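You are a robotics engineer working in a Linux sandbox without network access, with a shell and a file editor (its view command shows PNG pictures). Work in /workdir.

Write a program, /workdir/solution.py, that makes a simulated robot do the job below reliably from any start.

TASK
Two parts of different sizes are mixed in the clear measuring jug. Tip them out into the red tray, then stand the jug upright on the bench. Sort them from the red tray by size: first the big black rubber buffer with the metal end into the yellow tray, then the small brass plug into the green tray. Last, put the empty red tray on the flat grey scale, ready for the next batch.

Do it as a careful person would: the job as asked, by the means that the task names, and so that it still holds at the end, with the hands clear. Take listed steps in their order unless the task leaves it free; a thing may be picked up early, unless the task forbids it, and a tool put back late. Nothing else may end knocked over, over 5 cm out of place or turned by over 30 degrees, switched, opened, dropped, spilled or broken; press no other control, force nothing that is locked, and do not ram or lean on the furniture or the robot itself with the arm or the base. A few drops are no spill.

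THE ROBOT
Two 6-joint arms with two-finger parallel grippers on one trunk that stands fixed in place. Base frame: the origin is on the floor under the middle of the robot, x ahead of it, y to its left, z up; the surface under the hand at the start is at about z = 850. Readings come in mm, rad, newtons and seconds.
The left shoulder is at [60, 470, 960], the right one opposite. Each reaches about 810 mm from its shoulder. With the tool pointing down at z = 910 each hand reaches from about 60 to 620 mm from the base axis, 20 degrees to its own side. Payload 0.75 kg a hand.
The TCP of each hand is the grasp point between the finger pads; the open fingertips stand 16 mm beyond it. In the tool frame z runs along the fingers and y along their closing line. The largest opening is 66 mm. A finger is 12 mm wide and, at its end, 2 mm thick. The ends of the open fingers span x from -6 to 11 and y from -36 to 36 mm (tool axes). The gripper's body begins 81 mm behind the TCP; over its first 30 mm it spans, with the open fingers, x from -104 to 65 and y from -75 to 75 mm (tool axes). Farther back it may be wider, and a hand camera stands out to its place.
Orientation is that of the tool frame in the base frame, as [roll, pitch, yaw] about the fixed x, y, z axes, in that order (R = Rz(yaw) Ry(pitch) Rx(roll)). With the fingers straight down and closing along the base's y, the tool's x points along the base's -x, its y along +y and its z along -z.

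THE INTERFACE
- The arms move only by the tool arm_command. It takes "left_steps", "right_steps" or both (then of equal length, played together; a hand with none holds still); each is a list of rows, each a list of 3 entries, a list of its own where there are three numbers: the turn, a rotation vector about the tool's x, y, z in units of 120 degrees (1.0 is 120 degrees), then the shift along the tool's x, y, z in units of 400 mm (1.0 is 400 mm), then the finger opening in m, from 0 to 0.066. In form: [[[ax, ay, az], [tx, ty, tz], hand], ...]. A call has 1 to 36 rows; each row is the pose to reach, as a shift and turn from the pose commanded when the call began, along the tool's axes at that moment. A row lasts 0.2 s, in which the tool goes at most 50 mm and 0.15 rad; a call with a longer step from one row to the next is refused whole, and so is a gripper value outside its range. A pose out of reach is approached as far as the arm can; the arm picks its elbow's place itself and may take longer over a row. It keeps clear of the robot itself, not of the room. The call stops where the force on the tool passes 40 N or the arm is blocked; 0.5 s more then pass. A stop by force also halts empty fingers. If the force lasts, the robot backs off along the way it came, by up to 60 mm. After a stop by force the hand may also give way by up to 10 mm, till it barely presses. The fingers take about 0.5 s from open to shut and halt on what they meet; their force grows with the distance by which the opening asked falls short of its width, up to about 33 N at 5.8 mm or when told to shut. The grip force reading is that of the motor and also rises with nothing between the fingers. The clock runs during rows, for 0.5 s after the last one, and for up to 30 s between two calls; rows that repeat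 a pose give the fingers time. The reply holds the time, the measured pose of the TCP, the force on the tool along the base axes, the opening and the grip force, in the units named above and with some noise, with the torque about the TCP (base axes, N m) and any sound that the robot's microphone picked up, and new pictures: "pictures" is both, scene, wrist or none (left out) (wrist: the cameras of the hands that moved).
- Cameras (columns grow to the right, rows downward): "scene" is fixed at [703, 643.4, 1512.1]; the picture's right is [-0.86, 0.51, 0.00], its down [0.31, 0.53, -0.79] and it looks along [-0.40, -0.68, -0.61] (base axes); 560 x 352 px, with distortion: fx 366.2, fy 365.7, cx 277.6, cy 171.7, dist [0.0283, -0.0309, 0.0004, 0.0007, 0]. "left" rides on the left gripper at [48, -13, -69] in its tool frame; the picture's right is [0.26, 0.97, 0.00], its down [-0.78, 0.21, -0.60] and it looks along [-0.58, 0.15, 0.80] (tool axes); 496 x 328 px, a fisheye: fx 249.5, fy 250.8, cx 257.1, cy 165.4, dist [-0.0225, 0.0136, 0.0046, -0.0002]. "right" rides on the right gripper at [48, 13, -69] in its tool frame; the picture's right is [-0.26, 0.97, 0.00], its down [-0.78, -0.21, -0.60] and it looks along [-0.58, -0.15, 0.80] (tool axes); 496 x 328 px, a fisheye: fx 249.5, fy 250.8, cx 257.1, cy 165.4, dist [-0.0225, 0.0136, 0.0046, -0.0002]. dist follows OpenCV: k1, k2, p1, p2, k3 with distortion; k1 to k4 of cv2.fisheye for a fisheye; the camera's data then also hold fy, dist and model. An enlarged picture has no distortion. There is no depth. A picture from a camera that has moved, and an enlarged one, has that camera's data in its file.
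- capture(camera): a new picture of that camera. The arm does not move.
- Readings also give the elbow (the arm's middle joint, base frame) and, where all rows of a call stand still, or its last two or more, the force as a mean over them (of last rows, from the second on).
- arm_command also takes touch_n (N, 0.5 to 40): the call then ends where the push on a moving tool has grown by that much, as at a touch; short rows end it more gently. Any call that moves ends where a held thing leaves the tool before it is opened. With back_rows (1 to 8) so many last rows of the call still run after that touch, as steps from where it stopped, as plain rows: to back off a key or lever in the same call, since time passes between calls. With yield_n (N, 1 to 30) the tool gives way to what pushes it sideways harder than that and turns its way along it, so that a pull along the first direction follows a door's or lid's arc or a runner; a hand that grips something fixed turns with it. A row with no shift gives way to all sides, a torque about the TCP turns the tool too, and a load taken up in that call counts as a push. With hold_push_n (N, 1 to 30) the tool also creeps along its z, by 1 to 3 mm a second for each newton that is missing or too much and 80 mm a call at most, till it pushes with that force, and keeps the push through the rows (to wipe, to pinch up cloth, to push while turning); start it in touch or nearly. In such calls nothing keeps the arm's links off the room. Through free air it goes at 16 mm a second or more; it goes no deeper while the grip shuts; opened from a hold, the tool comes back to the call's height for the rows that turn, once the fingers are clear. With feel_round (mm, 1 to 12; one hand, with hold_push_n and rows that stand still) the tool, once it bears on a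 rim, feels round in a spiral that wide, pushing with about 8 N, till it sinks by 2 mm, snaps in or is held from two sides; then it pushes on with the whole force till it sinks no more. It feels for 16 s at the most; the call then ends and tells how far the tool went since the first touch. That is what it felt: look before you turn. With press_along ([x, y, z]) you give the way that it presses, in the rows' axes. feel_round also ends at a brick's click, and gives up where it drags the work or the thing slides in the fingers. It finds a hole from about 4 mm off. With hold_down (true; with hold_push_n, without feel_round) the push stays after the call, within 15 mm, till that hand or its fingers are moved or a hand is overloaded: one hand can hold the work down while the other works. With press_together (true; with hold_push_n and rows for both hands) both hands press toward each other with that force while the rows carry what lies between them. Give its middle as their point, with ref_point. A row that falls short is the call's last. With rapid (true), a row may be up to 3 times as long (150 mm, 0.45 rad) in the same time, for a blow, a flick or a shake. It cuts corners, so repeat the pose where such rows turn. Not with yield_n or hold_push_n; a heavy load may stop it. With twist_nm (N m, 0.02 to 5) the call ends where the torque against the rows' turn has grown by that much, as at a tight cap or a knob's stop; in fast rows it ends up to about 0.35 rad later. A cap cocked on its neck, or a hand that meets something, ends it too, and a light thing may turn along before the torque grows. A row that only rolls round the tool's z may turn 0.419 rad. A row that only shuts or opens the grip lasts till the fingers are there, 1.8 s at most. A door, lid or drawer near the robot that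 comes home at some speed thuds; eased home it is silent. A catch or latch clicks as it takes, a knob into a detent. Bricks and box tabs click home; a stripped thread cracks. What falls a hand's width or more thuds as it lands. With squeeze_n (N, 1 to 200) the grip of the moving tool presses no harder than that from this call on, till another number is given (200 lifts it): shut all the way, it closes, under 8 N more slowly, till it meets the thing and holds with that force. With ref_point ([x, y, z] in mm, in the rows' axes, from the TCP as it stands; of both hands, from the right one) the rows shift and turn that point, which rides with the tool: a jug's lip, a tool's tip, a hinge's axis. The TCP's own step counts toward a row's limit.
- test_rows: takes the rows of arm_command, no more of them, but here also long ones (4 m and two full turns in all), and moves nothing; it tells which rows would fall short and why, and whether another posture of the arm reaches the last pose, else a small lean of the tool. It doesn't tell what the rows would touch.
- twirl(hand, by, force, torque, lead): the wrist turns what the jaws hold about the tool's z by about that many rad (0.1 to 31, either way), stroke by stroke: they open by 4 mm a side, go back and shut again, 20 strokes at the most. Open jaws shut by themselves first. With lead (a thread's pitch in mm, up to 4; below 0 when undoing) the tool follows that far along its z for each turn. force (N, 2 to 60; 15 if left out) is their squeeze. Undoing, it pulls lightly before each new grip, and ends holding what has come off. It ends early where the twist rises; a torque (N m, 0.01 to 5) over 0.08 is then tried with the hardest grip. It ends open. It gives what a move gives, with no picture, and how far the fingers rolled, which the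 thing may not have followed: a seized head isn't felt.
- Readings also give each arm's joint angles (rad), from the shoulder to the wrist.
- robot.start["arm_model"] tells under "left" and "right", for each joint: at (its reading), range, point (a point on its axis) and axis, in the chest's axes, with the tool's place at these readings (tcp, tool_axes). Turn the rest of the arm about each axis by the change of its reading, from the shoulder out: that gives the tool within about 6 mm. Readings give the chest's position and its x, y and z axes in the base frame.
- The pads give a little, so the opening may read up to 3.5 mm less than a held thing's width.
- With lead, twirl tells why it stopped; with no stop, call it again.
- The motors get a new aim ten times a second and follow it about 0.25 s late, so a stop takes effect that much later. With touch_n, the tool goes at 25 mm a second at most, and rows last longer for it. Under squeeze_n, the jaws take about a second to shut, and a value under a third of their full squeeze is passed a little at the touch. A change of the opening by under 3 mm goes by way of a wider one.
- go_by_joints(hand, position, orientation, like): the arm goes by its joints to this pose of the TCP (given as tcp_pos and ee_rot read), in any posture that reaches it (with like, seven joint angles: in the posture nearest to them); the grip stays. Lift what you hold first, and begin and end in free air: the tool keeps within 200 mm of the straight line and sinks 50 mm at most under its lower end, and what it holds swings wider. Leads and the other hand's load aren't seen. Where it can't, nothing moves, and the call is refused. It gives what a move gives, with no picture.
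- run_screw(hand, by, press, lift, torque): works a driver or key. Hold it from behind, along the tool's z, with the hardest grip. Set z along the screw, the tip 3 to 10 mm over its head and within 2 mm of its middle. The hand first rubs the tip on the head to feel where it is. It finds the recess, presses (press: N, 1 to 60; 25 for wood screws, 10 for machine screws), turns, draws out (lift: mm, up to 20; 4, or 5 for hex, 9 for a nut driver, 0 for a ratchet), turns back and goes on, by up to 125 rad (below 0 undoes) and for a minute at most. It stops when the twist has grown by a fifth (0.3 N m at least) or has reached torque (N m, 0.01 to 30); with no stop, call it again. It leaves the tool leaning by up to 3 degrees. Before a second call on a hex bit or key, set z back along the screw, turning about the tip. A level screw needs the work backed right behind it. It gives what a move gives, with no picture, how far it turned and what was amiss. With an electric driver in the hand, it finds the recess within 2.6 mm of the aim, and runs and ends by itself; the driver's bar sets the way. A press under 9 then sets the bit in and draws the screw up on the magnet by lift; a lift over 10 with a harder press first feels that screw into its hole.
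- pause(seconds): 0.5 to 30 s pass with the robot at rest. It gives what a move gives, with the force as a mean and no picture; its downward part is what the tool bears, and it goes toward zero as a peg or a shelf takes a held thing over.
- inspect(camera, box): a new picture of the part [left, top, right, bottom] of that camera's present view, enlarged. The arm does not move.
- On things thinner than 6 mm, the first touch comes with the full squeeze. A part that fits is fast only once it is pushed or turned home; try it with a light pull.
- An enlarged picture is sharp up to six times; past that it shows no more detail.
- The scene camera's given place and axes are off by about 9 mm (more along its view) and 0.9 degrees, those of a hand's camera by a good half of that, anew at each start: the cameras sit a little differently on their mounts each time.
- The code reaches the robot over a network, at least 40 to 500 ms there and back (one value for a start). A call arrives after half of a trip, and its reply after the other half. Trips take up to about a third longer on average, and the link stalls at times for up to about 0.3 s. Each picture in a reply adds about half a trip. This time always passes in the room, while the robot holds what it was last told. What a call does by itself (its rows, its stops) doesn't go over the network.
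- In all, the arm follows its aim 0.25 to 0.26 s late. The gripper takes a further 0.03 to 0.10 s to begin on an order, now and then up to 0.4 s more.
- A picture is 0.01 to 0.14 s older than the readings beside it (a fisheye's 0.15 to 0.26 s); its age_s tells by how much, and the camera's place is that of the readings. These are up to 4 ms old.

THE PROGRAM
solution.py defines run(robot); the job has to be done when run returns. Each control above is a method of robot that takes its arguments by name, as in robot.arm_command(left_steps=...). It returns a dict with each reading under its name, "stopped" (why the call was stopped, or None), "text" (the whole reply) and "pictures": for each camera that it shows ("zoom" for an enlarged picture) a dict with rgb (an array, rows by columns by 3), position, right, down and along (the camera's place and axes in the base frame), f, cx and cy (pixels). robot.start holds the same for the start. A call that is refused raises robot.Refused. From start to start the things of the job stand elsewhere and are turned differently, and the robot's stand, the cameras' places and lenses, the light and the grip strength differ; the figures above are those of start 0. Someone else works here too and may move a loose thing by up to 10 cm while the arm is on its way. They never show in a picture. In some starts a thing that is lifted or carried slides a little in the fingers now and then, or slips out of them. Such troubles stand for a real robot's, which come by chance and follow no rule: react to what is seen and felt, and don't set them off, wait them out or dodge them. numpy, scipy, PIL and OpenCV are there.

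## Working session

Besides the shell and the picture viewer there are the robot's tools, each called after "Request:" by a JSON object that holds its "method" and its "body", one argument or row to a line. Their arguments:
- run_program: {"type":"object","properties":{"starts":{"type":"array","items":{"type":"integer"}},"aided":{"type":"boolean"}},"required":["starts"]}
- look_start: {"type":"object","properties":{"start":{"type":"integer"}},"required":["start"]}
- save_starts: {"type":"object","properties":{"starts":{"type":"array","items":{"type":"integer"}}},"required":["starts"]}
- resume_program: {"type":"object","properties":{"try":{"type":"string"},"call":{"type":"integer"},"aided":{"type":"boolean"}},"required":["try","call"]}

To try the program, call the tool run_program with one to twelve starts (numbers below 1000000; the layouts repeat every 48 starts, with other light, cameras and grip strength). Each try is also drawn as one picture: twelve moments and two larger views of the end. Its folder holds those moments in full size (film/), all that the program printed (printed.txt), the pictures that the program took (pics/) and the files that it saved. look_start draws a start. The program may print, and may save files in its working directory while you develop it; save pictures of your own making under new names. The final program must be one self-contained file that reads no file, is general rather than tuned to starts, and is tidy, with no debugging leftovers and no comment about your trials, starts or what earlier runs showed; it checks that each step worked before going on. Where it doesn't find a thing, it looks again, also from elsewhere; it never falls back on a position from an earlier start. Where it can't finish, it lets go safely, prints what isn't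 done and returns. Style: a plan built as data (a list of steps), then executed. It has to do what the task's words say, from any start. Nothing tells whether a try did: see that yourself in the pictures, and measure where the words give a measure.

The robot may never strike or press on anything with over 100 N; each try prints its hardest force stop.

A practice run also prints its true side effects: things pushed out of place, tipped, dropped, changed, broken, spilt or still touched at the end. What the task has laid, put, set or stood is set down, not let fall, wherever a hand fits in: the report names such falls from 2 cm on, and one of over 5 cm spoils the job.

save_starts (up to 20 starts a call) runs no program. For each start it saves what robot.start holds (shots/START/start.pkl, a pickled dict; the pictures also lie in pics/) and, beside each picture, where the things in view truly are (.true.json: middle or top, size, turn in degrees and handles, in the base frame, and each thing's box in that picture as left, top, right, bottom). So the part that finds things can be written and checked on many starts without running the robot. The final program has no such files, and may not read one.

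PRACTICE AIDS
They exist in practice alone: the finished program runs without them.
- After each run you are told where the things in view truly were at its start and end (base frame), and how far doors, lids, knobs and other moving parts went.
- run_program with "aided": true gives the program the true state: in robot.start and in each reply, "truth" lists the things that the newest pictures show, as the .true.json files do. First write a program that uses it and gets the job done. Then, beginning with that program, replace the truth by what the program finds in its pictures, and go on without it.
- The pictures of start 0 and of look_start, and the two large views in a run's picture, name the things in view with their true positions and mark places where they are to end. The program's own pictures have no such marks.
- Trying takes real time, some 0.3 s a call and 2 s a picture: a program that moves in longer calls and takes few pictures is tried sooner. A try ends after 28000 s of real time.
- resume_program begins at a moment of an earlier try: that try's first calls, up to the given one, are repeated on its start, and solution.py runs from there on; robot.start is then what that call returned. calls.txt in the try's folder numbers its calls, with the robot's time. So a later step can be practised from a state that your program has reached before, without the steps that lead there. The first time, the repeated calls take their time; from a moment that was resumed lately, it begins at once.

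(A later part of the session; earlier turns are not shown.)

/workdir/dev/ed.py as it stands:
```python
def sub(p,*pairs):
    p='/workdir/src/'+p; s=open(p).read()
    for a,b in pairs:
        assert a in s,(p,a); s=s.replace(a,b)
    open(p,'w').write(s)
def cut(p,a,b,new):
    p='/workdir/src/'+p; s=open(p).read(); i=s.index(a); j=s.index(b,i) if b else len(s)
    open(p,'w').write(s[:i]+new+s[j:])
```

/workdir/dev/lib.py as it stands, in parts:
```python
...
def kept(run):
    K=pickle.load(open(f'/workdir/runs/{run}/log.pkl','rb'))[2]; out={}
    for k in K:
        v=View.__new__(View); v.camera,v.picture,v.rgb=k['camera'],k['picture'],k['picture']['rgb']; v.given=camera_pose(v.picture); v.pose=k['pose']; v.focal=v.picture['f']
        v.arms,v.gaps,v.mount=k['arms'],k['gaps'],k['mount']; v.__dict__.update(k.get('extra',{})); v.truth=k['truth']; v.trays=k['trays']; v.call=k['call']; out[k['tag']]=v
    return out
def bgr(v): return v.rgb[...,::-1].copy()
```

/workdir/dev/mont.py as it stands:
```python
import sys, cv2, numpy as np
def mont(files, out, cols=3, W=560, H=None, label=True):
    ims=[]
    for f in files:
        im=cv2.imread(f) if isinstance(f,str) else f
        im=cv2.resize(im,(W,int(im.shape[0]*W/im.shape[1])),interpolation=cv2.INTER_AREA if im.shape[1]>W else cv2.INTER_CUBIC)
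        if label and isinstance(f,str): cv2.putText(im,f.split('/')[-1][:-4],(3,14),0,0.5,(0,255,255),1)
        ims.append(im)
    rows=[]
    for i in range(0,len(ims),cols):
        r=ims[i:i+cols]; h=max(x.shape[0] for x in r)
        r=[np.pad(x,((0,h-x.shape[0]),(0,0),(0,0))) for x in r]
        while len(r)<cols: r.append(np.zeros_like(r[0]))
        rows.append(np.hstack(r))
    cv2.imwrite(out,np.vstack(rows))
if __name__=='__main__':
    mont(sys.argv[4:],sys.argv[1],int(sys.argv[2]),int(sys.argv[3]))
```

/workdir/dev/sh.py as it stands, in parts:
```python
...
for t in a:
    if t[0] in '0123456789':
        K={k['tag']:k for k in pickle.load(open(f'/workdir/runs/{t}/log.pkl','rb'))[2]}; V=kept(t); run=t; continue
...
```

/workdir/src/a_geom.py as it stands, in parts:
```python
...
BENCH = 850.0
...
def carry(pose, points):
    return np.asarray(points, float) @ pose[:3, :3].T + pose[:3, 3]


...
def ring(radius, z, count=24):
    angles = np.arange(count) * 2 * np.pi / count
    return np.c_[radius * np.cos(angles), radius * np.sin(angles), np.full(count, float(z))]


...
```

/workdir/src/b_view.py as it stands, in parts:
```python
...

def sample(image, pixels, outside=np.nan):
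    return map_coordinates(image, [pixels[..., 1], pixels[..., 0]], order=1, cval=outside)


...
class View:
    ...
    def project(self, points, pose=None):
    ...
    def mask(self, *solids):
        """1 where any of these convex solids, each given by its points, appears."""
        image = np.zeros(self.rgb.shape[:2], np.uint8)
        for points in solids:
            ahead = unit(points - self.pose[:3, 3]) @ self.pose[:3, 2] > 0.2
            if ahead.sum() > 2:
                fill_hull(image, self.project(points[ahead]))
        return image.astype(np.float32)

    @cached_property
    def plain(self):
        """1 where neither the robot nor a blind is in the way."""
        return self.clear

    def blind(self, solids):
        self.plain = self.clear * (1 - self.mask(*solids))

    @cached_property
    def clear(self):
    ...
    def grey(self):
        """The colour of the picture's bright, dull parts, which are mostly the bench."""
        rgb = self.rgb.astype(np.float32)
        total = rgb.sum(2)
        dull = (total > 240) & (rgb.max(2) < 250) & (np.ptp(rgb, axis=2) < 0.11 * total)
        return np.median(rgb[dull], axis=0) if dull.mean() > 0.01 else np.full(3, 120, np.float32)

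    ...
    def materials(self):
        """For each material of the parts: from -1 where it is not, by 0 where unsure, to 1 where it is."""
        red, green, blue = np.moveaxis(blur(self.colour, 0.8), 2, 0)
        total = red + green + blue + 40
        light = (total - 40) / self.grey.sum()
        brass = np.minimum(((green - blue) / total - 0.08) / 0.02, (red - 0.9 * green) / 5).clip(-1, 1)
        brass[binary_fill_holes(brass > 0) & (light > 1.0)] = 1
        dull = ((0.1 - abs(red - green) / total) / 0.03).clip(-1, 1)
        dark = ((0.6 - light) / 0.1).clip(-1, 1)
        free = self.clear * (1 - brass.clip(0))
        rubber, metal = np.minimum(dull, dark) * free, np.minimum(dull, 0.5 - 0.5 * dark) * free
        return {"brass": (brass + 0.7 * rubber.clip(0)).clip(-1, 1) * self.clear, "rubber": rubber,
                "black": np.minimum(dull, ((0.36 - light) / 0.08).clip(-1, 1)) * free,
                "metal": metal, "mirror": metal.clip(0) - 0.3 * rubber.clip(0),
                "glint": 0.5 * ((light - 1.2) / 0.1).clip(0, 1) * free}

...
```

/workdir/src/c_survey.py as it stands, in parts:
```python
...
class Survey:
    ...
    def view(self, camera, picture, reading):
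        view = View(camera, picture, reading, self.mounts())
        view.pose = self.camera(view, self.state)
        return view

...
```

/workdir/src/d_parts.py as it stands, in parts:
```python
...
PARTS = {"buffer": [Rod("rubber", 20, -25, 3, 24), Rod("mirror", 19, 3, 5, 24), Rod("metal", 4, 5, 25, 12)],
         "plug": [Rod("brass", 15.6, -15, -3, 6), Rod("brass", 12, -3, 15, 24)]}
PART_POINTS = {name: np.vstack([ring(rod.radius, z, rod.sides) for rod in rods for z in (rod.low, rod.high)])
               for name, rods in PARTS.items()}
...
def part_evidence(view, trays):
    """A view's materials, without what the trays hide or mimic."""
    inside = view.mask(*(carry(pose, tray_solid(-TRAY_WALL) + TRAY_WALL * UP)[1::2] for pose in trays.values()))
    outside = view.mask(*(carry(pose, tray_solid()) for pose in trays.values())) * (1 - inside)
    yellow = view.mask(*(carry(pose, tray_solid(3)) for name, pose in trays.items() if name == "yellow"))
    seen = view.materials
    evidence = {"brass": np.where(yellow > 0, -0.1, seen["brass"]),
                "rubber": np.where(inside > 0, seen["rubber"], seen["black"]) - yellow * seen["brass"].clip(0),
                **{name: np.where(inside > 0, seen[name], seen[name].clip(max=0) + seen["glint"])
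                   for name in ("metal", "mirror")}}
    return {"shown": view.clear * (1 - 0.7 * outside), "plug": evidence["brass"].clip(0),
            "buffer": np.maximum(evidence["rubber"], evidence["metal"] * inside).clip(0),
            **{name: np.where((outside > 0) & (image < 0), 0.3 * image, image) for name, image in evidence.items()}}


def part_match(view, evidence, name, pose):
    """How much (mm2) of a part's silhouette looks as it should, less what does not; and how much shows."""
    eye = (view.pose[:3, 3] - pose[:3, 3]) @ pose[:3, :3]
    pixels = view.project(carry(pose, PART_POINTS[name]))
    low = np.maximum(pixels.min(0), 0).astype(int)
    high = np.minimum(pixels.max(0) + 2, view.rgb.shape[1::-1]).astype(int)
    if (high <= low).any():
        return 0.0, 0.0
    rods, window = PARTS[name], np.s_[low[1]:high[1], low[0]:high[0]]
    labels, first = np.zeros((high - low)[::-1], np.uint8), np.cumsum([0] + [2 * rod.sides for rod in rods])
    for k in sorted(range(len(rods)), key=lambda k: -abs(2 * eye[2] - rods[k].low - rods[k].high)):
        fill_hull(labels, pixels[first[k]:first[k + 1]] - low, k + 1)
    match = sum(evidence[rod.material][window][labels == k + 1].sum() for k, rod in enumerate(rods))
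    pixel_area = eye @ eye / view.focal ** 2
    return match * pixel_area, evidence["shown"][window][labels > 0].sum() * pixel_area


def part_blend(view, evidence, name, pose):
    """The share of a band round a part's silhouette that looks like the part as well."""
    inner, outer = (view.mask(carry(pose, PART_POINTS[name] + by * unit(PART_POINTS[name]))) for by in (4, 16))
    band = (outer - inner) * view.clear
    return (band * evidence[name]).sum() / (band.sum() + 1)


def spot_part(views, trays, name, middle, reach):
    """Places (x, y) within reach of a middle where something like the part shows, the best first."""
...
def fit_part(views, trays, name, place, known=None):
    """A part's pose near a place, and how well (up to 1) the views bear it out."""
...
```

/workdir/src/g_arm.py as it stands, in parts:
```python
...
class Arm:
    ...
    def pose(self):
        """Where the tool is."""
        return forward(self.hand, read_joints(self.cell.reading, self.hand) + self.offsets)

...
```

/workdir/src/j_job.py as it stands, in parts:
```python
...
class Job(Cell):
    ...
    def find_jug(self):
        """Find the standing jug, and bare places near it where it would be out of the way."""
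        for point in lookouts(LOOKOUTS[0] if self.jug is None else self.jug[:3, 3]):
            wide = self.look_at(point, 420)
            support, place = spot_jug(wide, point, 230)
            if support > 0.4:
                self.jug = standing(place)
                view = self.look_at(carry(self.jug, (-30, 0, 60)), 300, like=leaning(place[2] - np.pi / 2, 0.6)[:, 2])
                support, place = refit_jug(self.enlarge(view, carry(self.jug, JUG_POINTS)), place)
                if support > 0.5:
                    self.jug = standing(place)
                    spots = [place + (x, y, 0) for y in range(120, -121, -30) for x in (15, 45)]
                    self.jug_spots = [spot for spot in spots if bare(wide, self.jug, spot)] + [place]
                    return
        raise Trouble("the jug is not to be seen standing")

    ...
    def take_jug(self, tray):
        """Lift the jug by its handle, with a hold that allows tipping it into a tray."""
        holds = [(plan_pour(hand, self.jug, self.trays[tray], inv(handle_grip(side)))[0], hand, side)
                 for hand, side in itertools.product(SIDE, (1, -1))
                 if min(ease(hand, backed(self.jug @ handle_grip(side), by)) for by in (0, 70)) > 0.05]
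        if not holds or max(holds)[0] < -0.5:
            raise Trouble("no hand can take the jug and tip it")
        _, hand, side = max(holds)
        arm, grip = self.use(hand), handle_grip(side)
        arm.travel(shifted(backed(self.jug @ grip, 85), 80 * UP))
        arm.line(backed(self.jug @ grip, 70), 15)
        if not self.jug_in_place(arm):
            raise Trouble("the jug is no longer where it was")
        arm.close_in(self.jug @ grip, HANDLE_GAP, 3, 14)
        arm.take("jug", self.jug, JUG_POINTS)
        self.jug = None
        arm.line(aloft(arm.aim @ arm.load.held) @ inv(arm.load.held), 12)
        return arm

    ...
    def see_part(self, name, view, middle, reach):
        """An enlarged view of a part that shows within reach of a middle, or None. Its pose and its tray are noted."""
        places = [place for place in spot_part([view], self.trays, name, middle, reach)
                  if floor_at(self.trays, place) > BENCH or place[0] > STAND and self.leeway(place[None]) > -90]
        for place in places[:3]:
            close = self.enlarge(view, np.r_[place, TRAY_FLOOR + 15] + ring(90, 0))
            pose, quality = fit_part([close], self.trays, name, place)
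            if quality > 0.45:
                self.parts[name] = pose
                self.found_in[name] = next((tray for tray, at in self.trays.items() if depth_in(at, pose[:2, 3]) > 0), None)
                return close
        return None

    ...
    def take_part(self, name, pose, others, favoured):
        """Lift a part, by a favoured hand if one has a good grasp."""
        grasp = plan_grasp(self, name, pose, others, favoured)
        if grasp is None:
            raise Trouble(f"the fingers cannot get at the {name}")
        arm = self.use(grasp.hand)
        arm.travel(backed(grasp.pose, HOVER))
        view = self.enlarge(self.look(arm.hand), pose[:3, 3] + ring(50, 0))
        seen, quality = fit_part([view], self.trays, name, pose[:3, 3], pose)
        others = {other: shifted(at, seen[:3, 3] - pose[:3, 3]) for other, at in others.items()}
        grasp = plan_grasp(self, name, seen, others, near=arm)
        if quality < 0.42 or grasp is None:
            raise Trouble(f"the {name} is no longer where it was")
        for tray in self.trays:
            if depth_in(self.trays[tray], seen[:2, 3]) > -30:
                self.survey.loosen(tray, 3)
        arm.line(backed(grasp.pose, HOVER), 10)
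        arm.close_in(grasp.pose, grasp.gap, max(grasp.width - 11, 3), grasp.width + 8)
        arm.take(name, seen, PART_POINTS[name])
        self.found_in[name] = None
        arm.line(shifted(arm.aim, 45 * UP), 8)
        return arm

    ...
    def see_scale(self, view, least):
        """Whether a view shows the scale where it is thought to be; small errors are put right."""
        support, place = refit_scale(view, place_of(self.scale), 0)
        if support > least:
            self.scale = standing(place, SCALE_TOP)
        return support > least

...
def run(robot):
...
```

Request:
{"method": "run_program", "body": {
  "starts": [0,19,31,1,2,5],
  "aided": true
}}

```text
start 0: the program ran to its end; ended at 333 s after 142 calls; force stops 0; side effects: none; picture: runs/011_start0/film.png
truly, at the start (base frame, mm): measuring jug middle [374.0, 285.0, 922.0], turned -90.0 degrees; parts tray middle [297.0, 39.0, 867.0], turned 157.0 degrees; packing top top [600.0, 145.0, 850.0], turned -90.0 degrees; rubber buffer middle [374.0, 280.0, 879.0], turned -90.0 degrees; parts tray middle [599.0, 254.0, 867.0], turned -175.0 degrees; brass plug middle [374.0, 320.0, 869.0], turned -90.0 degrees; parts tray middle [592.0, 40.0, 867.0], turned -93.0 degrees; flat scale pan top [432.0, -150.0, 868.0], turned -90.0 degrees; emergency stop button middle [490.0, -425.0, 920.0], slid to 0.0 (shut 0.0, open 8.0); reset button middle [490.0, -493.0, 901.0], slid to -0.0 (shut 0.0, open 4.0); stop button middle [490.0, -561.0, 901.0], slid to -0.0 (shut 0.0, open 4.0); start button middle [490.0, -629.0, 901.0], slid to -0.0 (shut 0.0, open 4.0); roller direction switch middle [560.0, -493.0, 907.0], turned to 90.0 degrees (shut 0.0, open 90.0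); main switch middle [560.0, -425.0, 908.0], turned to 90.0 degrees (shut 0.0, open 90.0); mode switch middle [560.0, -561.0, 907.0], turned to 0.0 degrees (shut 0.0, open 90.0); speed dial middle [490.0, -697.0, 906.0], turned to 45.0 degrees (shut 0.0, open 90.0)
truly, at the end (base frame, mm): measuring jug middle [381.0, 283.0, 922.0], turned -89.0 degrees; parts tray middle [432.0, -151.0, 885.0], turned 90.0 degrees; packing top top [600.0, 145.0, 850.0], turned -90.0 degrees; rubber buffer middle [600.0, 258.0, 873.0], turned -21.0 degrees; parts tray middle [599.0, 254.0, 867.0], turned -175.0 degrees; brass plug middle [608.0, 28.0, 867.0], turned -86.0 degrees; parts tray middle [592.0, 40.0, 867.0], turned -93.0 degrees; flat scale pan top [432.0, -150.0, 868.0], turned -90.0 degrees; emergency stop button middle [490.0, -425.0, 920.0], slid to 0.0 (shut 0.0, open 8.0); reset button middle [490.0, -493.0, 901.0], slid to -0.0 (shut 0.0, open 4.0); stop button middle [490.0, -561.0, 901.0], slid to -0.0 (shut 0.0, open 4.0); start button middle [490.0, -629.0, 901.0], slid to -0.0 (shut 0.0, open 4.0); roller direction switch middle [560.0, -493.0, 907.0], turned to 90.0 degrees (shut 0.0, open 90.0); main switch middle [560.0, -425.0, 908.0], turned to 90.0 degrees (shut 0.0, open 90.0); spray bottle middle [510.0, 680.0, 985.0], turned -70.0 degrees; mode switch middle [560.0, -561.0, 907.0], turned to 0.0 degrees (shut 0.0, open 90.0)
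truly, parts that move: emergency stop button slides from 0 (shut) to 8 (open) mm: 0 at the start, 0 to 0 on the way, 0 at the end; reset button slides from 0 (shut) to 4 (open) mm: -0 at the start, -0 to -0 on the way, -0 at the end; stop button slides from 0 (shut) to 4 (open) mm: -0 at the start, -0 to -0 on the way, -0 at the end; start button slides from 0 (shut) to 4 (open) mm: -0 at the start, -0 to -0 on the way, -0 at the end; roller direction switch turns from 0 (shut) to 90 (open) degrees: 90 at the start, 90 to 90 on the way, 90 at the end; main switch turns from 0 (shut) to 90 (open) degrees: 90 at the start, 90 to 90 on the way, 90 at the end; mode switch turns from 0 (shut) to 90 (open) degrees: 0 at the start, 0 to 0 on the way, 0 at the end; speed dial turns from 0 (shut) to 90 (open) degrees: 45 at the start, 45 to 45 on the way, 45 at the end
Done.

start 19: the program ran to its end; ended at 325 s after 137 calls; force stops 0; side effects: none; picture: runs/011_start19/film.png
truly, at the start (base frame, mm): measuring jug middle [320.0, 201.0, 922.0], turned -90.0 degrees; parts tray middle [270.0, -27.0, 867.0], turned -66.0 degrees; packing top top [600.0, 95.0, 850.0], turned -90.0 degrees; rubber buffer middle [320.0, 196.0, 879.0], turned -90.0 degrees; parts tray middle [509.0, 181.0, 867.0], turned -16.0 degrees; brass plug middle [320.0, 236.0, 869.0], turned -90.0 degrees; parts tray middle [491.0, -44.0, 867.0], turned -85.0 degrees; flat scale pan top [378.0, -234.0, 868.0], turned -90.0 degrees; flat scale middle [360.0, -234.0, 859.0], turned -90.0 degrees; flat scale tare button middle [274.0, -289.0, 869.0], slid to -0.0 (shut 0.0, open 2.0); sponge middle [290.0, 566.0, 866.0]
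truly, at the end (base frame, mm): measuring jug middle [337.0, 290.0, 922.0], turned -94.0 degrees; parts tray middle [378.0, -234.0, 885.0], turned -90.0 degrees; packing top top [600.0, 95.0, 850.0], turned -90.0 degrees; rubber buffer middle [511.0, 180.0, 874.0], turned -34.0 degrees; parts tray middle [509.0, 181.0, 867.0], turned -16.0 degrees; brass plug middle [488.0, -43.0, 869.0], turned -152.0 degrees; parts tray middle [491.0, -44.0, 867.0], turned -85.0 degrees; flat scale pan top [378.0, -234.0, 868.0], turned -90.0 degrees; emergency stop button middle [490.0, -475.0, 920.0], slid to 0.0 (shut 0.0, open 8.0); flat scale tare button middle [274.0, -289.0, 869.0], slid to -0.0 (shut 0.0, open 2.0); reset button middle [490.0, -543.0, 901.0], slid to -0.0 (shut 0.0, open 4.0); stop button middle [490.0, -611.0, 901.0], slid to -0.0 (shut 0.0, open 4.0); main switch middle [560.0, -475.0, 908.0], turned to 90.0 degrees (shut 0.0, open 90.0); roller direction switch middle [560.0, -543.0, 907.0], turned to 90.0 degrees (shut 0.0, open 90.0); flat scale middle [360.0, -234.0, 859.0], turned -90.0 degrees; start button middle [490.0, -679.0, 901.0], slid to -0.0 (shut 0.0, open 4.0)
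truly, parts that move: flat scale tare button slides from 0 (shut) to 2 (open) mm: -0 at the start, -0 to -0 on the way, -0 at the end; emergency stop button slides from 0 (shut) to 8 (open) mm: 0 at the start, 0 to 0 on the way, 0 at the end; reset button slides from 0 (shut) to 4 (open) mm: -0 at the start, -0 to -0 on the way, -0 at the end; stop button slides from 0 (shut) to 4 (open) mm: -0 at the start, -0 to -0 on the way, -0 at the end; main switch turns from 0 (shut) to 90 (open) degrees: 90 at the start, 90 to 90 on the way, 90 at the end; roller direction switch turns from 0 (shut) to 90 (open) degrees: 90 at the start, 90 to 90 on the way, 90 at the end; start button slides from 0 (shut) to 4 (open) mm: -0 at the start, -0 to -0 on the way, -0 at the end; mode switch turns from 0 (shut) to 90 (open) degrees: 0 at the start, 0 to 0 on the way, 0 at the end
Done.

start 31: the program ran to its end; ended at 346 s after 141 calls; force stops 0; side effects: none; picture: runs/011_start31/film.png
truly, at the start (base frame, mm): measuring jug middle [375.0, 135.0, 922.0], turned -90.0 degrees; parts tray middle [311.0, -110.0, 867.0], turned 18.0 degrees; packing top top [600.0, -5.0, 850.0], turned -90.0 degrees; rubber buffer middle [375.0, 130.0, 879.0], turned -90.0 degrees; parts tray middle [594.0, 108.0, 867.0], turned -79.0 degrees; brass plug middle [375.0, 170.0, 869.0], turned -90.0 degrees; parts tray middle [598.0, -103.0, 867.0], turned 96.0 degrees; flat scale pan top [433.0, -300.0, 868.0], turned -90.0 degrees; flat scale middle [415.0, -300.0, 859.0], turned -90.0 degrees; flat scale tare button middle [329.0, -355.0, 869.0], slid to -0.0 (shut 0.0, open 2.0)
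truly, at the end (base frame, mm): measuring jug middle [392.0, 196.0, 922.0], turned -93.0 degrees; parts tray middle [435.0, -299.0, 885.0], turned -89.0 degrees; packing top top [600.0, -5.0, 850.0], turned -90.0 degrees; rubber buffer middle [606.0, 108.0, 874.0], turned 91.0 degrees; parts tray middle [594.0, 108.0, 867.0], turned -79.0 degrees; brass plug middle [607.0, -99.0, 867.0], turned -74.0 degrees; parts tray middle [598.0, -103.0, 867.0], turned 96.0 degrees; flat scale pan top [433.0, -300.0, 868.0], turned -90.0 degrees; flat scale tare button middle [329.0, -355.0, 869.0], slid to -0.0 (shut 0.0, open 2.0); emergency stop button middle [490.0, -575.0, 920.0], slid to 0.0 (shut 0.0, open 8.0); flat scale middle [415.0, -300.0, 859.0], turned -90.0 degrees; reset button middle [490.0, -643.0, 901.0], slid to -0.0 (shut 0.0, open 4.0); main switch middle [560.0, -575.0, 908.0], turned to 90.0 degrees (shut 0.0, open 90.0); stop button middle [490.0, -711.0, 901.0], slid to -0.0 (shut 0.0, open 4.0); roller direction switch middle [560.0, -643.0, 907.0], turned to 90.0 degrees (shut 0.0, open 90.0); mode switch middle [560.0, -711.0, 907.0], turned to 0.0 degrees (shut 0.0, open 90.0)
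truly, parts that move: flat scale tare button slides from 0 (shut) to 2 (open) mm: -0 at the start, -0 to -0 on the way, -0 at the end; emergency stop button slides from 0 (shut) to 8 (open) mm: 0 at the start, 0 to 0 on the way, 0 at the end; reset button slides from 0 (shut) to 4 (open) mm: -0 at the start, -0 to -0 on the way, -0 at the end; main switch turns from 0 (shut) to 90 (open) degrees: 90 at the start, 90 to 90 on the way, 90 at the end; stop button slides from 0 (shut) to 4 (open) mm: -0 at the start, -0 to -0 on the way, -0 at the end; mode switch turns from 0 (shut) to 90 (open) degrees: 0 at the start, 0 to 0 on the way, 0 at the end; start button slides from 0 (shut) to 4 (open) mm: -0 at the start, -0 to -0 on the way, -0 at the end; roller direction switch turns from 0 (shut) to 90 (open) degrees: 90 at the start, 90 to 90 on the way, 90 at the end
Done.

start 1: the program ran to its end; ended at 299 s after 138 calls; force stops 0; side effects: none; picture: runs/011_start1/film.png
truly, at the start (base frame, mm): measuring jug middle [310.0, 285.0, 922.0], turned -90.0 degrees; parts tray middle [316.0, 26.0, 867.0], turned 170.0 degrees; packing top top [650.0, 145.0, 850.0], turned -90.0 degrees; rubber buffer middle [310.0, 280.0, 879.0], turned -90.0 degrees; parts tray middle [527.0, 261.0, 867.0], turned 99.0 degrees; brass plug middle [310.0, 320.0, 869.0], turned -90.0 degrees; parts tray middle [561.0, 22.0, 867.0], turned 101.0 degrees; flat scale pan top [368.0, -150.0, 868.0], turned -90.0 degrees; emergency stop button middle [540.0, -425.0, 920.0], slid to 0.0 (shut 0.0, open 8.0); reset button middle [540.0, -493.0, 901.0], slid to -0.0 (shut 0.0, open 4.0); stop button middle [540.0, -561.0, 901.0], slid to -0.0 (shut 0.0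, open 4.0); start button middle [540.0, -629.0, 901.0], slid to -0.0 (shut 0.0, open 4.0); flat scale tare button middle [264.0, -205.0, 869.0], slid to -0.0 (shut 0.0, open 2.0); roller direction switch middle [610.0, -493.0, 907.0], turned to 90.0 degrees (shut 0.0, open 90.0); main switch middle [610.0, -425.0, 908.0], turned to 90.0 degrees (shut 0.0, open 90.0); mode switch middle [610.0, -561.0, 907.0], turned to 0.0 degrees (shut 0.0, open 90.0)
truly, at the end (base frame, mm): measuring jug middle [315.0, 295.0, 922.0], turned -81.0 degrees; parts tray middle [368.0, -152.0, 885.0], turned 89.0 degrees; packing top top [650.0, 145.0, 850.0], turned -90.0 degrees; rubber buffer middle [526.0, 261.0, 874.0], turned 97.0 degrees; parts tray middle [527.0, 261.0, 867.0], turned 99.0 degrees; brass plug middle [564.0, 21.0, 867.0], turned -157.0 degrees; parts tray middle [561.0, 22.0, 867.0], turned 101.0 degrees; flat scale pan top [368.0, -150.0, 868.0], turned -90.0 degrees; sponge middle [280.0, 650.0, 866.0]; emergency stop button middle [540.0, -425.0, 920.0], slid to 0.0 (shut 0.0, open 8.0); reset button middle [540.0, -493.0, 901.0], slid to -0.0 (shut 0.0, open 4.0); stop button middle [540.0, -561.0, 901.0], slid to -0.0 (shut 0.0, open 4.0); flat scale tare button middle [264.0, -205.0, 869.0], slid to -0.0 (shut 0.0, open 2.0); start button middle [540.0, -629.0, 901.0], slid to -0.0 (shut 0.0, open 4.0); microfibre cloth middle [565.0, 544.0, 862.0]; roller direction switch middle [610.0, -493.0, 907.0], turned to 90.0 degrees (shut 0.0, open 90.0)
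truly, parts that move: emergency stop button slides from 0 (shut) to 8 (open) mm: 0 at the start, 0 to 0 on the way, 0 at the end; reset button slides from 0 (shut) to 4 (open) mm: -0 at the start, -0 to -0 on the way, -0 at the end; stop button slides from 0 (shut) to 4 (open) mm: -0 at the start, -0 to -0 on the way, -0 at the end; start button slides from 0 (shut) to 4 (open) mm: -0 at the start, -0 to -0 on the way, -0 at the end; flat scale tare button slides from 0 (shut) to 2 (open) mm: -0 at the start, -0 to -0 on the way, -0 at the end; roller direction switch turns from 0 (shut) to 90 (open) degrees: 90 at the start, 90 to 90 on the way, 90 at the end; main switch turns from 0 (shut) to 90 (open) degrees: 90 at the start, 90 to 90 on the way, 90 at the end; mode switch turns from 0 (shut) to 90 (open) degrees: 0 at the start, 0 to 0 on the way, 0 at the end
Done.

start 2: the program ran to its end; ended at 345 s after 153 calls; force stops 0; side effects: none; picture: runs/011_start2/film.png
truly, at the start (base frame, mm): measuring jug middle [353.0, 235.0, 922.0], turned -90.0 degrees; parts tray middle [278.0, 0.0, 867.0], turned -100.0 degrees; packing top top [600.0, 95.0, 850.0], turned -90.0 degrees; rubber buffer middle [353.0, 230.0, 879.0], turned -90.0 degrees; parts tray middle [530.0, 197.0, 867.0], turned 152.0 degrees; brass plug middle [353.0, 270.0, 869.0], turned -90.0 degrees; parts tray middle [547.0, 12.0, 867.0], turned 173.0 degrees; flat scale pan top [411.0, -200.0, 868.0], turned -90.0 degrees; flat scale middle [393.0, -200.0, 859.0], turned -90.0 degrees; flat scale tare button middle [307.0, -255.0, 869.0], slid to -0.0 (shut 0.0, open 2.0)
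truly, at the end (base frame, mm): measuring jug middle [402.0, 357.0, 922.0], turned -93.0 degrees; parts tray middle [413.0, -200.0, 885.0], turned -90.0 degrees; packing top top [600.0, 95.0, 850.0], turned -90.0 degrees; rubber buffer middle [535.0, 196.0, 874.0], turned -59.0 degrees; parts tray middle [531.0, 197.0, 867.0], turned 152.0 degrees; brass plug middle [555.0, 9.0, 867.0], turned -103.0 degrees; parts tray middle [547.0, 12.0, 867.0], turned 173.0 degrees; flat scale pan top [411.0, -200.0, 868.0], turned -90.0 degrees; emergency stop button middle [490.0, -475.0, 920.0], slid to 0.0 (shut 0.0, open 8.0); sponge middle [323.0, 600.0, 866.0]; reset button middle [490.0, -543.0, 901.0], slid to -0.0 (shut 0.0, open 4.0); flat scale tare button middle [307.0, -255.0, 869.0], slid to -0.0 (shut 0.0, open 2.0); stop button middle [490.0, -611.0, 901.0], slid to -0.0 (shut 0.0, open 4.0); main switch middle [560.0, -475.0, 908.0], turned to 90.0 degrees (shut 0.0, open 90.0); roller direction switch middle [560.0, -543.0, 907.0], turned to 90.0 degrees (shut 0.0, open 90.0); start button middle [490.0, -679.0, 901.0], slid to -0.0 (shut 0.0, open 4.0)
truly, parts that move: flat scale tare button slides from 0 (shut) to 2 (open) mm: -0 at the start, -0 to -0 on the way, -0 at the end; emergency stop button slides from 0 (shut) to 8 (open) mm: 0 at the start, 0 to 0 on the way, 0 at the end; reset button slides from 0 (shut) to 4 (open) mm: -0 at the start, -0 to -0 on the way, -0 at the end; stop button slides from 0 (shut) to 4 (open) mm: -0 at the start, -0 to -0 on the way, -0 at the end; main switch turns from 0 (shut) to 90 (open) degrees: 90 at the start, 90 to 90 on the way, 90 at the end; roller direction switch turns from 0 (shut) to 90 (open) degrees: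 90 at the start, 90 to 90 on the way, 90 at the end; start button slides from 0 (shut) to 4 (open) mm: -0 at the start, -0 to -0 on the way, -0 at the end; mode switch turns from 0 (shut) to 90 (open) degrees: 0 at the start, 0 to 0 on the way, 0 at the end
Could not put the buffer into the yellow tray: the buffer is no longer where it was.
Done.

start 5: the program ran to its end; ended at 318 s after 143 calls; force stops 0; side effects: none; picture: runs/011_start5/film.png
truly, at the start (base frame, mm): measuring jug middle [394.0, 185.0, 922.0], turned -90.0 degrees; parts tray middle [299.0, -30.0, 867.0], turned 152.0 degrees; packing top top [600.0, 45.0, 850.0], turned -90.0 degrees; rubber buffer middle [394.0, 180.0, 879.0], turned -90.0 degrees; parts tray middle [573.0, 145.0, 867.0], turned 149.0 degrees; brass plug middle [394.0, 220.0, 869.0], turned -90.0 degrees; parts tray middle [588.0, -46.0, 867.0], turned 168.0 degrees; flat scale pan top [452.0, -250.0, 869.0], turned -90.0 degrees; flat scale tare button middle [348.0, -305.0, 869.0], slid to -0.0 (shut 0.0, open 2.0); flat scale middle [434.0, -250.0, 860.0], turned -90.0 degrees
truly, at the end (base frame, mm): measuring jug middle [410.0, 306.0, 922.0], turned -94.0 degrees; parts tray middle [452.0, -248.0, 887.0], turned 91.0 degrees; packing top top [600.0, 45.0, 850.0], turned -90.0 degrees; rubber buffer middle [570.0, 145.0, 874.0], turned 148.0 degrees; parts tray middle [573.0, 145.0, 867.0], turned 149.0 degrees; brass plug middle [567.0, -35.0, 867.0], turned 50.0 degrees; parts tray middle [588.0, -46.0, 867.0], turned 168.0 degrees; flat scale pan top [452.0, -250.0, 869.0], turned -90.0 degrees; emergency stop button middle [490.0, -525.0, 920.0], slid to 0.0 (shut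 0.0, open 8.0); flat scale tare button middle [348.0, -305.0, 869.0], slid to -0.0 (shut 0.0, open 2.0); reset button middle [490.0, -593.0, 901.0], slid to -0.0 (shut 0.0, open 4.0); main switch middle [560.0, -525.0, 908.0], turned to 90.0 degrees (shut 0.0, open 90.0); stop button middle [490.0, -661.0, 901.0], slid to -0.0 (shut 0.0, open 4.0); roller direction switch middle [560.0, -593.0, 907.0], turned to 90.0 degrees (shut 0.0, open 90.0); flat scale middle [434.0, -250.0, 860.0], turned -90.0 degrees; start button middle [490.0, -729.0, 901.0], slid to -0.0 (shut 0.0, open 4.0)
truly, parts that move: flat scale tare button slides from 0 (shut) to 2 (open) mm: -0 at the start, -0 to -0 on the way, -0 at the end; emergency stop button slides from 0 (shut) to 8 (open) mm: 0 at the start, 0 to 0 on the way, 0 at the end; main switch turns from 0 (shut) to 90 (open) degrees: 90 at the start, 90 to 90 on the way, 90 at the end; stop button slides from 0 (shut) to 4 (open) mm: -0 at the start, -0 to -0 on the way, -0 at the end; roller direction switch turns from 0 (shut) to 90 (open) degrees: 90 at the start, 90 to 90 on the way, 90 at the end; start button slides from 0 (shut) to 4 (open) mm: -0 at the start, -0 to -0 on the way, -0 at the end; mode switch turns from 0 (shut) to 90 (open) degrees: 0 at the start, 0 to 0 on the way, 0 at the end; print button slides from 0 (shut) to 4 (open) mm: -0 at the start, -0 to -0 on the way, -0 at the end
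Done.
```

```bash
cd /workdir/dev; cat > dg.py <<'E'
"""dg.py NNN: digest of the notes of a batch"""
import sys,glob,re
for d in sorted(glob.glob(f'/workdir/runs/{sys.argv[1]}_start*')):
    try: L=open(d+'/notes.txt').read().split('\n')
    except OSError: print(d,'no notes'); continue
    out={}
    def add(k,v): out.setdefault(k,[]).append(v)
    for l in L:
        m=re.match(r'\[(\d+)\] (\S+) ?(.*)',l)
        if not m:
            if l.strip(): add('!',l.strip()[:100])
            continue
        c,k,r=m.groups()
        if k=='refit_jug': add('jug',r.split()[0][1:])
        elif k=='refit_scale': add('scale',r.split()[0][1:])
        elif k=='fit_part': add(r.split()[0][:4],r.split()[-1].replace('0.','.')+'@'+re.search(r'tilt(\d+)',r).group(1))
        elif k=='plan_grasp': add('grasp','None' if 'None' in r else '%s%s/%s/%s'%(r.split()[2][0],r.split()[1][1:4],r.split()[-2][:-3],r.split()[-1][:-4]))
        elif k=='close_in': add('gap',r.split()[-1][:-1])
        elif k in('FAILED','STOPPED','SOUND'): add('!',f'[{c}] {k[:4]} {r[:70]}')
        elif k=='look' and 'MOVED' in r: add('!',f'[{c}] moved '+re.search(r'\{.*\}',r).group(0))
        elif k=='cpu': add('cpu',r[:-3])
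    print(d.split('/')[-1][4:],' | '.join(k+' '+' '.join(v) for k,v in out.items() if k!='!'))
    for x in out.get('!',[]): print('     ',x)
E
python dg.py 011; grep -n "" ../runs/011_start2/notes.txt | sed -n '28,50p' | cut -c1-150
```

```text
start0 jug .67 .57 .53 | gap 7.7 37.7 22.3 2.0 | buff .75@90 .76@90 .76@90 .76@90 .54@90 | plug .85@94 .83@95 .88@99 .81@99 .81@98 .40@101 .65@104 | grasp l8.9/54/40 l7.7/54/40 l7.2/33/24 l6.1/33/24 | scale .90 .73 .70 | cpu 74
start1 jug .57 .33 .54 | gap 4.6 38.6 29.5 2.3 | buff .71@90 .70@90 .65@90 .70@90 .53@90 .12@128 | plug .48@94 .55@93 .45@99 .56@94 .80@94 .36@99 .61@99 | grasp l8.5/54/40 l7.4/54/40 l8.1/44/30 l6.9/44/30 | scale .89 .77 .75 | cpu 79
start19 jug .67 .51 .55 | gap 6.0 38.0 22.1 2.1 | buff .75@90 .78@90 .76@90 .80@88 .55@90 | plug .86@0 .81@0 .81@102 .88@2 .87@5 .60@101 | grasp l8.5/54/40 l7.4/54/40 r7.8/38/24 r6.6/38/24 | scale .89 .77 .68 | cpu 82
start2 jug .58 .52 .47 | gap 6.0 38.7 29.7 2.2 | buff .54@15 .84@90 .71@90 .40@90 .76@90 .41@90 .66@79 .78@87 | plug .92@102 .84@100 .83@95 .87@95 .84@97 .92@101 .26@54 .66@8 | grasp l8.8/54/40 l7.7/54/40 l8.4/54/40 l7.7/54/40 l8.1/44/30 l6.9/44/30 | scale .90 .67 .50 | cpu 89
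      [31] SOUN (heard: thud)
      [64] FAIL the buffer is no longer where it was
      [123] moved {'green'}
start31 jug .70 .52 .51 | gap 6.7 29.3 22.3 2.3 | buff .75@90 .77@90 .78@90 .79@90 .45@90 | plug .84@92 .83@95 .83@91 .80@90 .83@90 -.02@101 .66@9 | grasp l6.7/39/30 l5.6/39/30 r5.0/33/24 r3.3/33/24 | scale .86 .66 .70 | cpu 84
start5 jug .67 .51 .55 | gap 5.7 37.8 29.1 2.1 | buff .77@90 .78@90 .78@90 .68@90 .54@90 | plug .85@95 .60@98 .85@96 .74@94 .86@95 .33@96 .60@89 | grasp l8.8/54/40 l7.7/54/40 r7.9/44/30 r6.5/39/30 | scale .90 .80 .70 | cpu 82
      [31] SOUN (heard: thud)
28:[52] fit_part buffer 1 <[263.3  21.2 883.3] tilt15 yaw-65> 0.54
29:[54] look left r  red [287.5   1.8  79.7]
30:[55] fit_part plug 1 <[322.    8.  868.8] tilt102 yaw29> 0.92
31:[55] == bring buffer red
32:[55] == bring plug red
33:[55] == bring buffer yellow
34:[57] look left r  red [287.9   1.4  79.8]
35:[58] fit_part buffer 1 <[271.2  17.1 874. ] tilt90 yaw-60> 0.84
36:[60] look left r  red [288.2   1.3  79.8]
37:[61] fit_part buffer 2 <[271.4  17.3 874. ] tilt90 yaw-60> 0.71
38:[61] fit_part plug 2 <[322.7   7.5 868.8] tilt100 yaw24> 0.84
39:[61] plan_grasp buffer (8.83 left <[267.7  21.3 877.9] tilt172 yaw-47> 54.00 40.00)
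40:[63] look left r  red [289.3   0.5  79.8]
41:[64] fit_part buffer 1 <[273.2  17.3 874. ] tilt90 yaw-60> 0.40
42:[64] plan_grasp buffer (7.72 left <[269.5  21.3 877.9] tilt172 yaw-47> 54.00 40.00)
43:[64] FAILED the buffer is no longer where it was
44:[64] == g False
45:[64] let_go
46:[64] == bring buffer yellow
47:[66] look left r  red [289.3   0.5  79.8]
48:[67] fit_part buffer 1 <[272.1  16.3 874. ] tilt90 yaw-30> 0.76
49:[69] look left ry  red [289.5   0.9  79.8]
50:[70] fit_part buffer 2 <[272.2  17.4 874. ] tilt90 yaw-60> 0.41
```

```bash
cd /workdir/dev; grep -n "fit_part\|refit_jug" ../runs/011_start1/notes.txt | cut -c1-90 | awk -F: '{print $2}'; cat > ev.py <<'E'
"""ev.py run tag name ...: picture with fit and the evidence"""
from lib import *
a=sys.argv[1:]; ims=[]
for t in a:
    if t[0] in '0123456789': V=kept(t); run=t; continue
    if t in PARTS: name=t; continue
    v=V[t]; E=part_evidence(v,v.trays); eye=v.pose[:3,3]; ax=v.pose[:3,2]; hit=eye+ax*(870-eye[2])/ax[2]
    P=spot_part([v],v.trays,name,hit,60); pose,q=fit_part([v],v.trays,name,P[0] if P else hit); im=bgr(v)
    e=E[PARTS[name][0].material]; m=np.dstack([E[name]*255*(e<=0),e.clip(0)*255,(-e).clip(0)*200]).clip(0,255).astype(np.uint8); m[v.clear==0]=90
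    first=0
    for rod in PARTS[name]:
        for x in (im,m): cv2.polylines(x,[cv2.convexHull(v.project(carry(pose,PART_POINTS[name][first:first+2*rod.sides])).astype(np.int32))],True,(255,255,0),1)
        first+=2*rod.sides
    cv2.putText(im,'%s %s q%.2f b%.2f g%d'%(run[4:],t,q,part_blend(v,E,name,pose),v.grey.mean()),(5,22),0,0.8,(0,255,255),2); ims+=[im,m]
mont(ims,'m.png',6,270)
E
python ev.py 011_start2 buffer z52 z64 z70 011_start1 plug z54 z85 z91 buffer z81 2>&1 | tail -3
```

```text
[10] refit_jug 0.57 [314.8 301.8   1.9]
[13] refit_jug 0.33 [316.3 294.4   1.8]
[46] refit_jug 0.54 [313.4 301.4   1.8]
[50] fit_part buffer 1 <[318.9  46.  874. ] tilt90 yaw150> 0.71
[53] fit_part plug 1 <[317.6  73.  867.4] tilt94 yaw-142> 0.48
[56] fit_part buffer 1 <[320.  46. 874.] tilt90 yaw150> 0.70
[59] fit_part buffer 2 <[319.2  46.9 874. ] tilt90 yaw150> 0.65
[59] fit_part plug 2 <[317.2  73.4 867.4] tilt93 yaw51> 0.55
[62] fit_part buffer 1 <[318.2  48.9 874. ] tilt90 yaw150> 0.70
[80] fit_part buffer 1 <[530.7 250.4 874. ] tilt90 yaw-30> 0.53
[83] fit_part plug 1 <[313.2  75.8 868.9] tilt99 yaw144> 0.45
[86] fit_part buffer 2 <[212.4  47.7 868.4] tilt128 yaw174> 0.12
[86] fit_part plug 2 <[313.7  75.7 867.3] tilt94 yaw-147> 0.56
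[89] fit_part plug 1 <[313.9  76.2 867.3] tilt94 yaw-147> 0.80
[107] fit_part plug 1 <[571.3  12.1 868.3] tilt99 yaw-147> 0.36
[110] fit_part plug 1 <[566.7  12.8 868.4] tilt99 yaw-160> 0.61
    v=V[t]; E=part_evidence(v,v.trays); eye=v.pose[:3,3]; ax=v.pose[:3,2]; hit=eye+ax*(870-eye[2])/ax[2]
      ~^^^
KeyError: 'z54'
```

```bash
cd /workdir/dev; python ev.py 011_start2 buffer z52 z64 z70 011_start1 z80 plug z53 z83 z107  011_start31 z$(grep "plug 1.*-0.02" ../runs/011_start31/notes.txt | sed 's/^\[\([0-9]*\)\].*/\1/') 011_start2 z$(grep "plug 1.* 0.26" ../runs/011_start2/notes.txt | sed 's/^\[\([0-9]*\)\].*/\1/') 2>&1 | tail -3
```

```text
(no output)
```

View /workdir/dev/m.png

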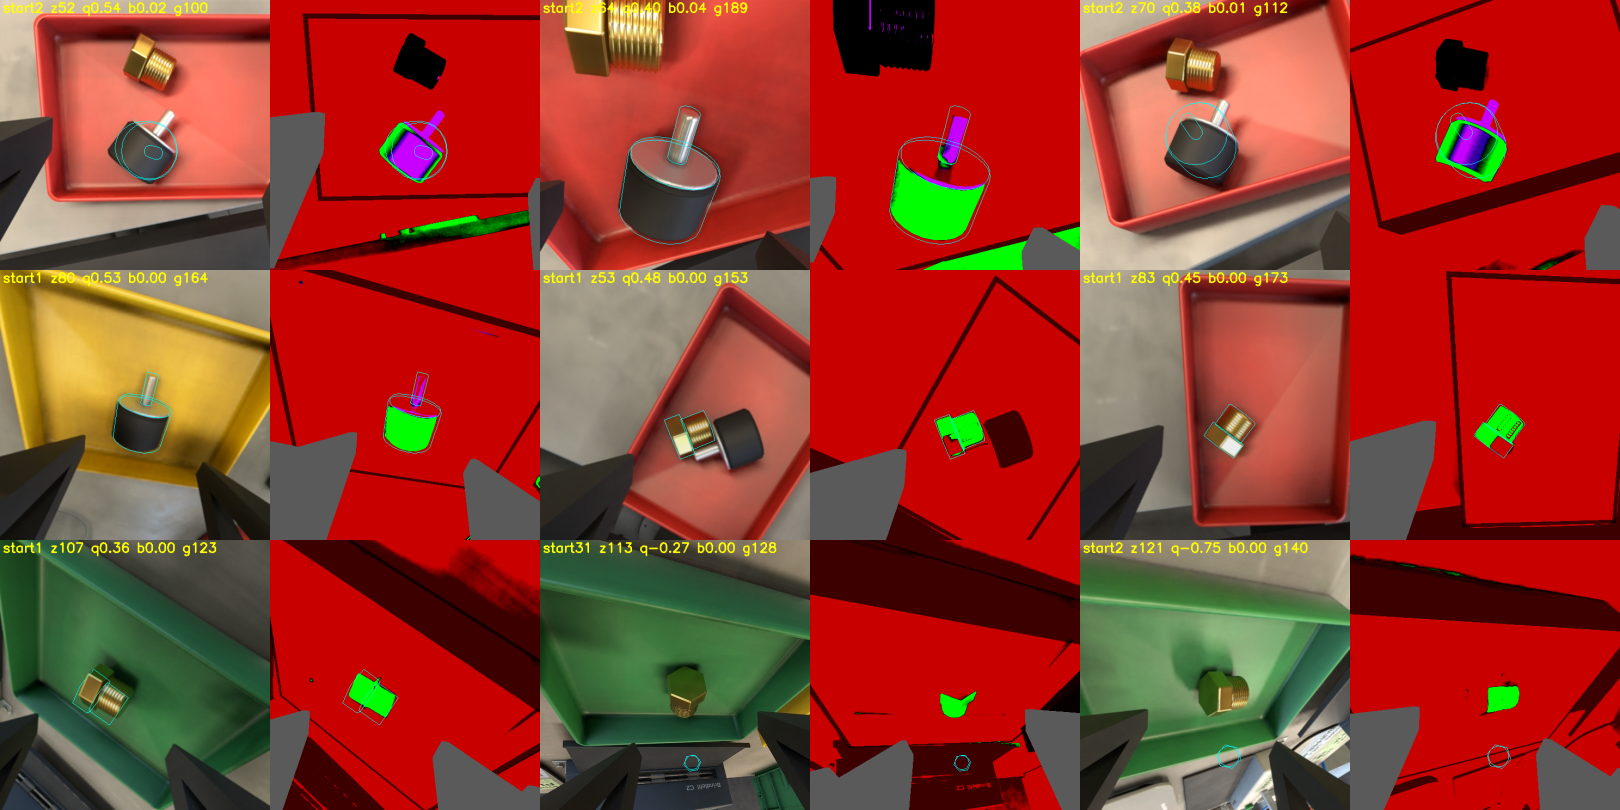

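```bash
cd /workdir/dev; python - <<'E'
from ed import *
cut('b_view.py','''        """The colour of the picture's bright''','''    @cached_property
    def colour''','''        """The bench's colour: the median of what is bright and dull where the bench should be."""
        pixels = self.project(BENCH_GRID)
        rgb = np.stack([sample(channel * self.clear, pixels, 0) for channel in np.moveaxis(self.rgb, 2, 0)], axis=1)
        total = rgb.sum(1)
        dull = (total > 200) & (rgb.max(1) < 250) & (np.ptp(rgb, axis=1) < 0.11 * total)
        return np.median(rgb[dull], axis=0) if dull.sum() > 20 else np.full(3, 140, np.float32)

''')
sub('b_view.py',('''def sample(image''','''BENCH_GRID = np.array(list(itertools.product(range(260, 620, 6), range(-400, 460, 6), [BENCH])))


def sample(image'''),
('''        brass = np.minimum(((green - blue) / total - 0.08) / 0.02, (red - 0.9 * green) / 5).clip(-1, 1)
        brass[binary_fill_holes(brass > 0) & (light > 1.0)] = 1
''','''        brass = (((np.minimum(red, green) - blue) / total - 0.08) / 0.02).clip(-1, 1)
        brass[binary_fill_holes(brass > 0) & (light > 1.0)] = 1
'''))
sub('d_parts.py',
('''    evidence = {"brass": np.where(yellow > 0, -0.1, seen["brass"]),''',
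'''    evidence = {"brass": np.where(yellow > 0, -0.1, np.maximum(seen["brass"], 2.4 * seen["glint"] * inside - 1)),'''),
('''"plug": evidence["brass"].clip(0),''','''"plug": seen["brass"].clip(0) * (1 - yellow),'''),
('''    match = sum(evidence[rod.material][window][labels == k + 1].sum() for k, rod in enumerate(rods))
    pixel_area = eye @ eye / view.focal ** 2
    return match * pixel_area, evidence["shown"][window][labels > 0].sum() * pixel_area
''','''    areas = [[evidence[kind][window][labels == k + 1].sum() for kind in (rod.material, "shown")] for k, rod in enumerate(rods)]
    return np.sum([(match, abs(match) if rod.material == "mirror" else shown)
                   for rod, (match, shown) in zip(rods, areas)], axis=0) * (eye @ eye) / view.focal ** 2
'''))
E
cat > t29.py <<'E'
from lib import *
import sys,re
NM={'buffer':'rubber buffer','plug':'brass plug'}
for run in sys.argv[1:]:
    V=kept(run); s=[]; prev=None
    notes=open(f'/workdir/runs/{run}/notes.txt').read()
    for t,v in V.items():
        if t[0]=='w': del v.__dict__['grey']; prev=v; continue
        v.grey=prev.grey
        for m in re.finditer(r'\[%s\] fit_part (\w+) (\d) <\[(.*?)\] tilt(\d+).*> (\S+)'%t[1:],notes):
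            n=m.group(1); p=np.array(m.group(3).split(),float)
            pose,q=fit_part([v],v.trays,n,p); extra=''
            if n=='buffer':
                mk=v.mask(carry(pose,np.vstack([ring(16,-22),ring(16,-4)])))*(1-v.mask(carry(pose,ring(21,4))))*v.clear>0
                if mk.sum()>50: extra='L%.2f'%np.percentile(v.colour.sum(2)[mk]/v.grey.sum(),90)
            s.append('%s%s %s>%.2f@%d%s'%(n[0],t[1:],m.group(5)[-3:],q,np.degrees(np.arccos(pose[2,2])),extra))
    print(run[4:],' | '.join(s).replace('0.','.'))
E
(python t29.py 011_start0 011_start1 011_start2 010_start4 & python t29.py 011_start19 011_start31 011_start5 009_start6; wait)
```

```text
start19 b53 .75>.81@90L.43 | p56 .86>.86@0 | b60 .78>.82@90L.38 | b63 .76>.81@87L.53 | p63 .81>.83@4 | b66 .80>.81@87L.38 | b84 .55>.66@90L.34 | p88 .81>.79@101 | p91 .88>.92@5 | p94 .87>.81@1 | p112 .60>.81@0
start31 b52 .75>.81@90L.33 | p55 .84>.82@91 | b59 .77>.81@90L.30 | b62 .78>.86@87L.39 | p62 .83>.85@96 | b65 .79>.81@90L.24 | b84 .45>.36@90L.57 | p88 .83>.82@90 | p91 .80>.86@86 | p94 .83>.81@92 | p113 .02>.78@98 | p116 .66>.79@81
start5 b53 .77>.81@90L.41 | p56 .85>.84@94 | b60 .78>.80@90L.27 | b63 .78>.81@90L.34 | p63 .60>.58@104 | b66 .68>.78@90L.21 | b86 .54>.70@90L.29 | p90 .85>.81@92 | p93 .74>.76@90 | p96 .86>.86@96 | p115 .33>.77@98 | p118 .60>.82@89
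start6 b43 .84>.85@90L.36 | p43 .89>.87@0 | b57 .79>.81@90L.41 | b60 .79>.78@87L.34 | p60 .85>.62@0 | b64 .81>.86@90L.35 | p85 .85>.80@0 | p88 .85>.90@6 | p91 .94>.91@6
start0 b51 .75>.78@90L.30 | p54 .85>.84@93 | b57 .76>.79@94L.36 | b60 .76>.78@88L.34 | p60 .83>.87@99 | b63 .76>.77@90L.32 | b81 .54>.64@90L.37 | p84 .88>.87@98 | p87 .81>.83@90 | p90 .81>.85@100 | p109 .40>.85@97 | p112 .65>.83@101
start1 b50 .71>.74@90L.31 | p53 .48>.65@94 | b56 .70>.74@90L.33 | b59 .65>.66@116L.33 | p59 .55>.71@88 | b62 .70>.79@90L.30 | b80 .53>.66@90L.31 | p83 .45>.59@99 | b86 .12>.32@127L.33 | p86 .56>.76@89 | p89 .80>.80@93 | p107 .36>.82@97 | p110 .61>.82@99
start2 b52 .54>.87@90L.39 | p55 .92>.80@100 | b58 .84>.86@90L.37 | b61 .71>.67@90L.32 | p61 .84>.82@100 | b64 .40>.62@90L.29 | b67 .76>.81@90L.34 | b70 .41>.76@80L.36 | p70 .83>.78@100 | b74 .66>.67@78L.28 | b93 .78>.80@86L.39 | p96 .87>.79@95 | p99 .84>.90@0 | p102 .92>.74@95 | p121 .26>.79@93 | p124 .66>.73@84
start4 b42 .79>.85@90L.40 | p42 .89>.86@0 | b56 .84>.85@90L.46 | b59 .84>.88@90L.37 | p59 .83>.88@7 | b62 .91>.92@90L.40 | p84 .84>.80@2 | p87 .79>.89@7 | p90 .92>.91@8
```

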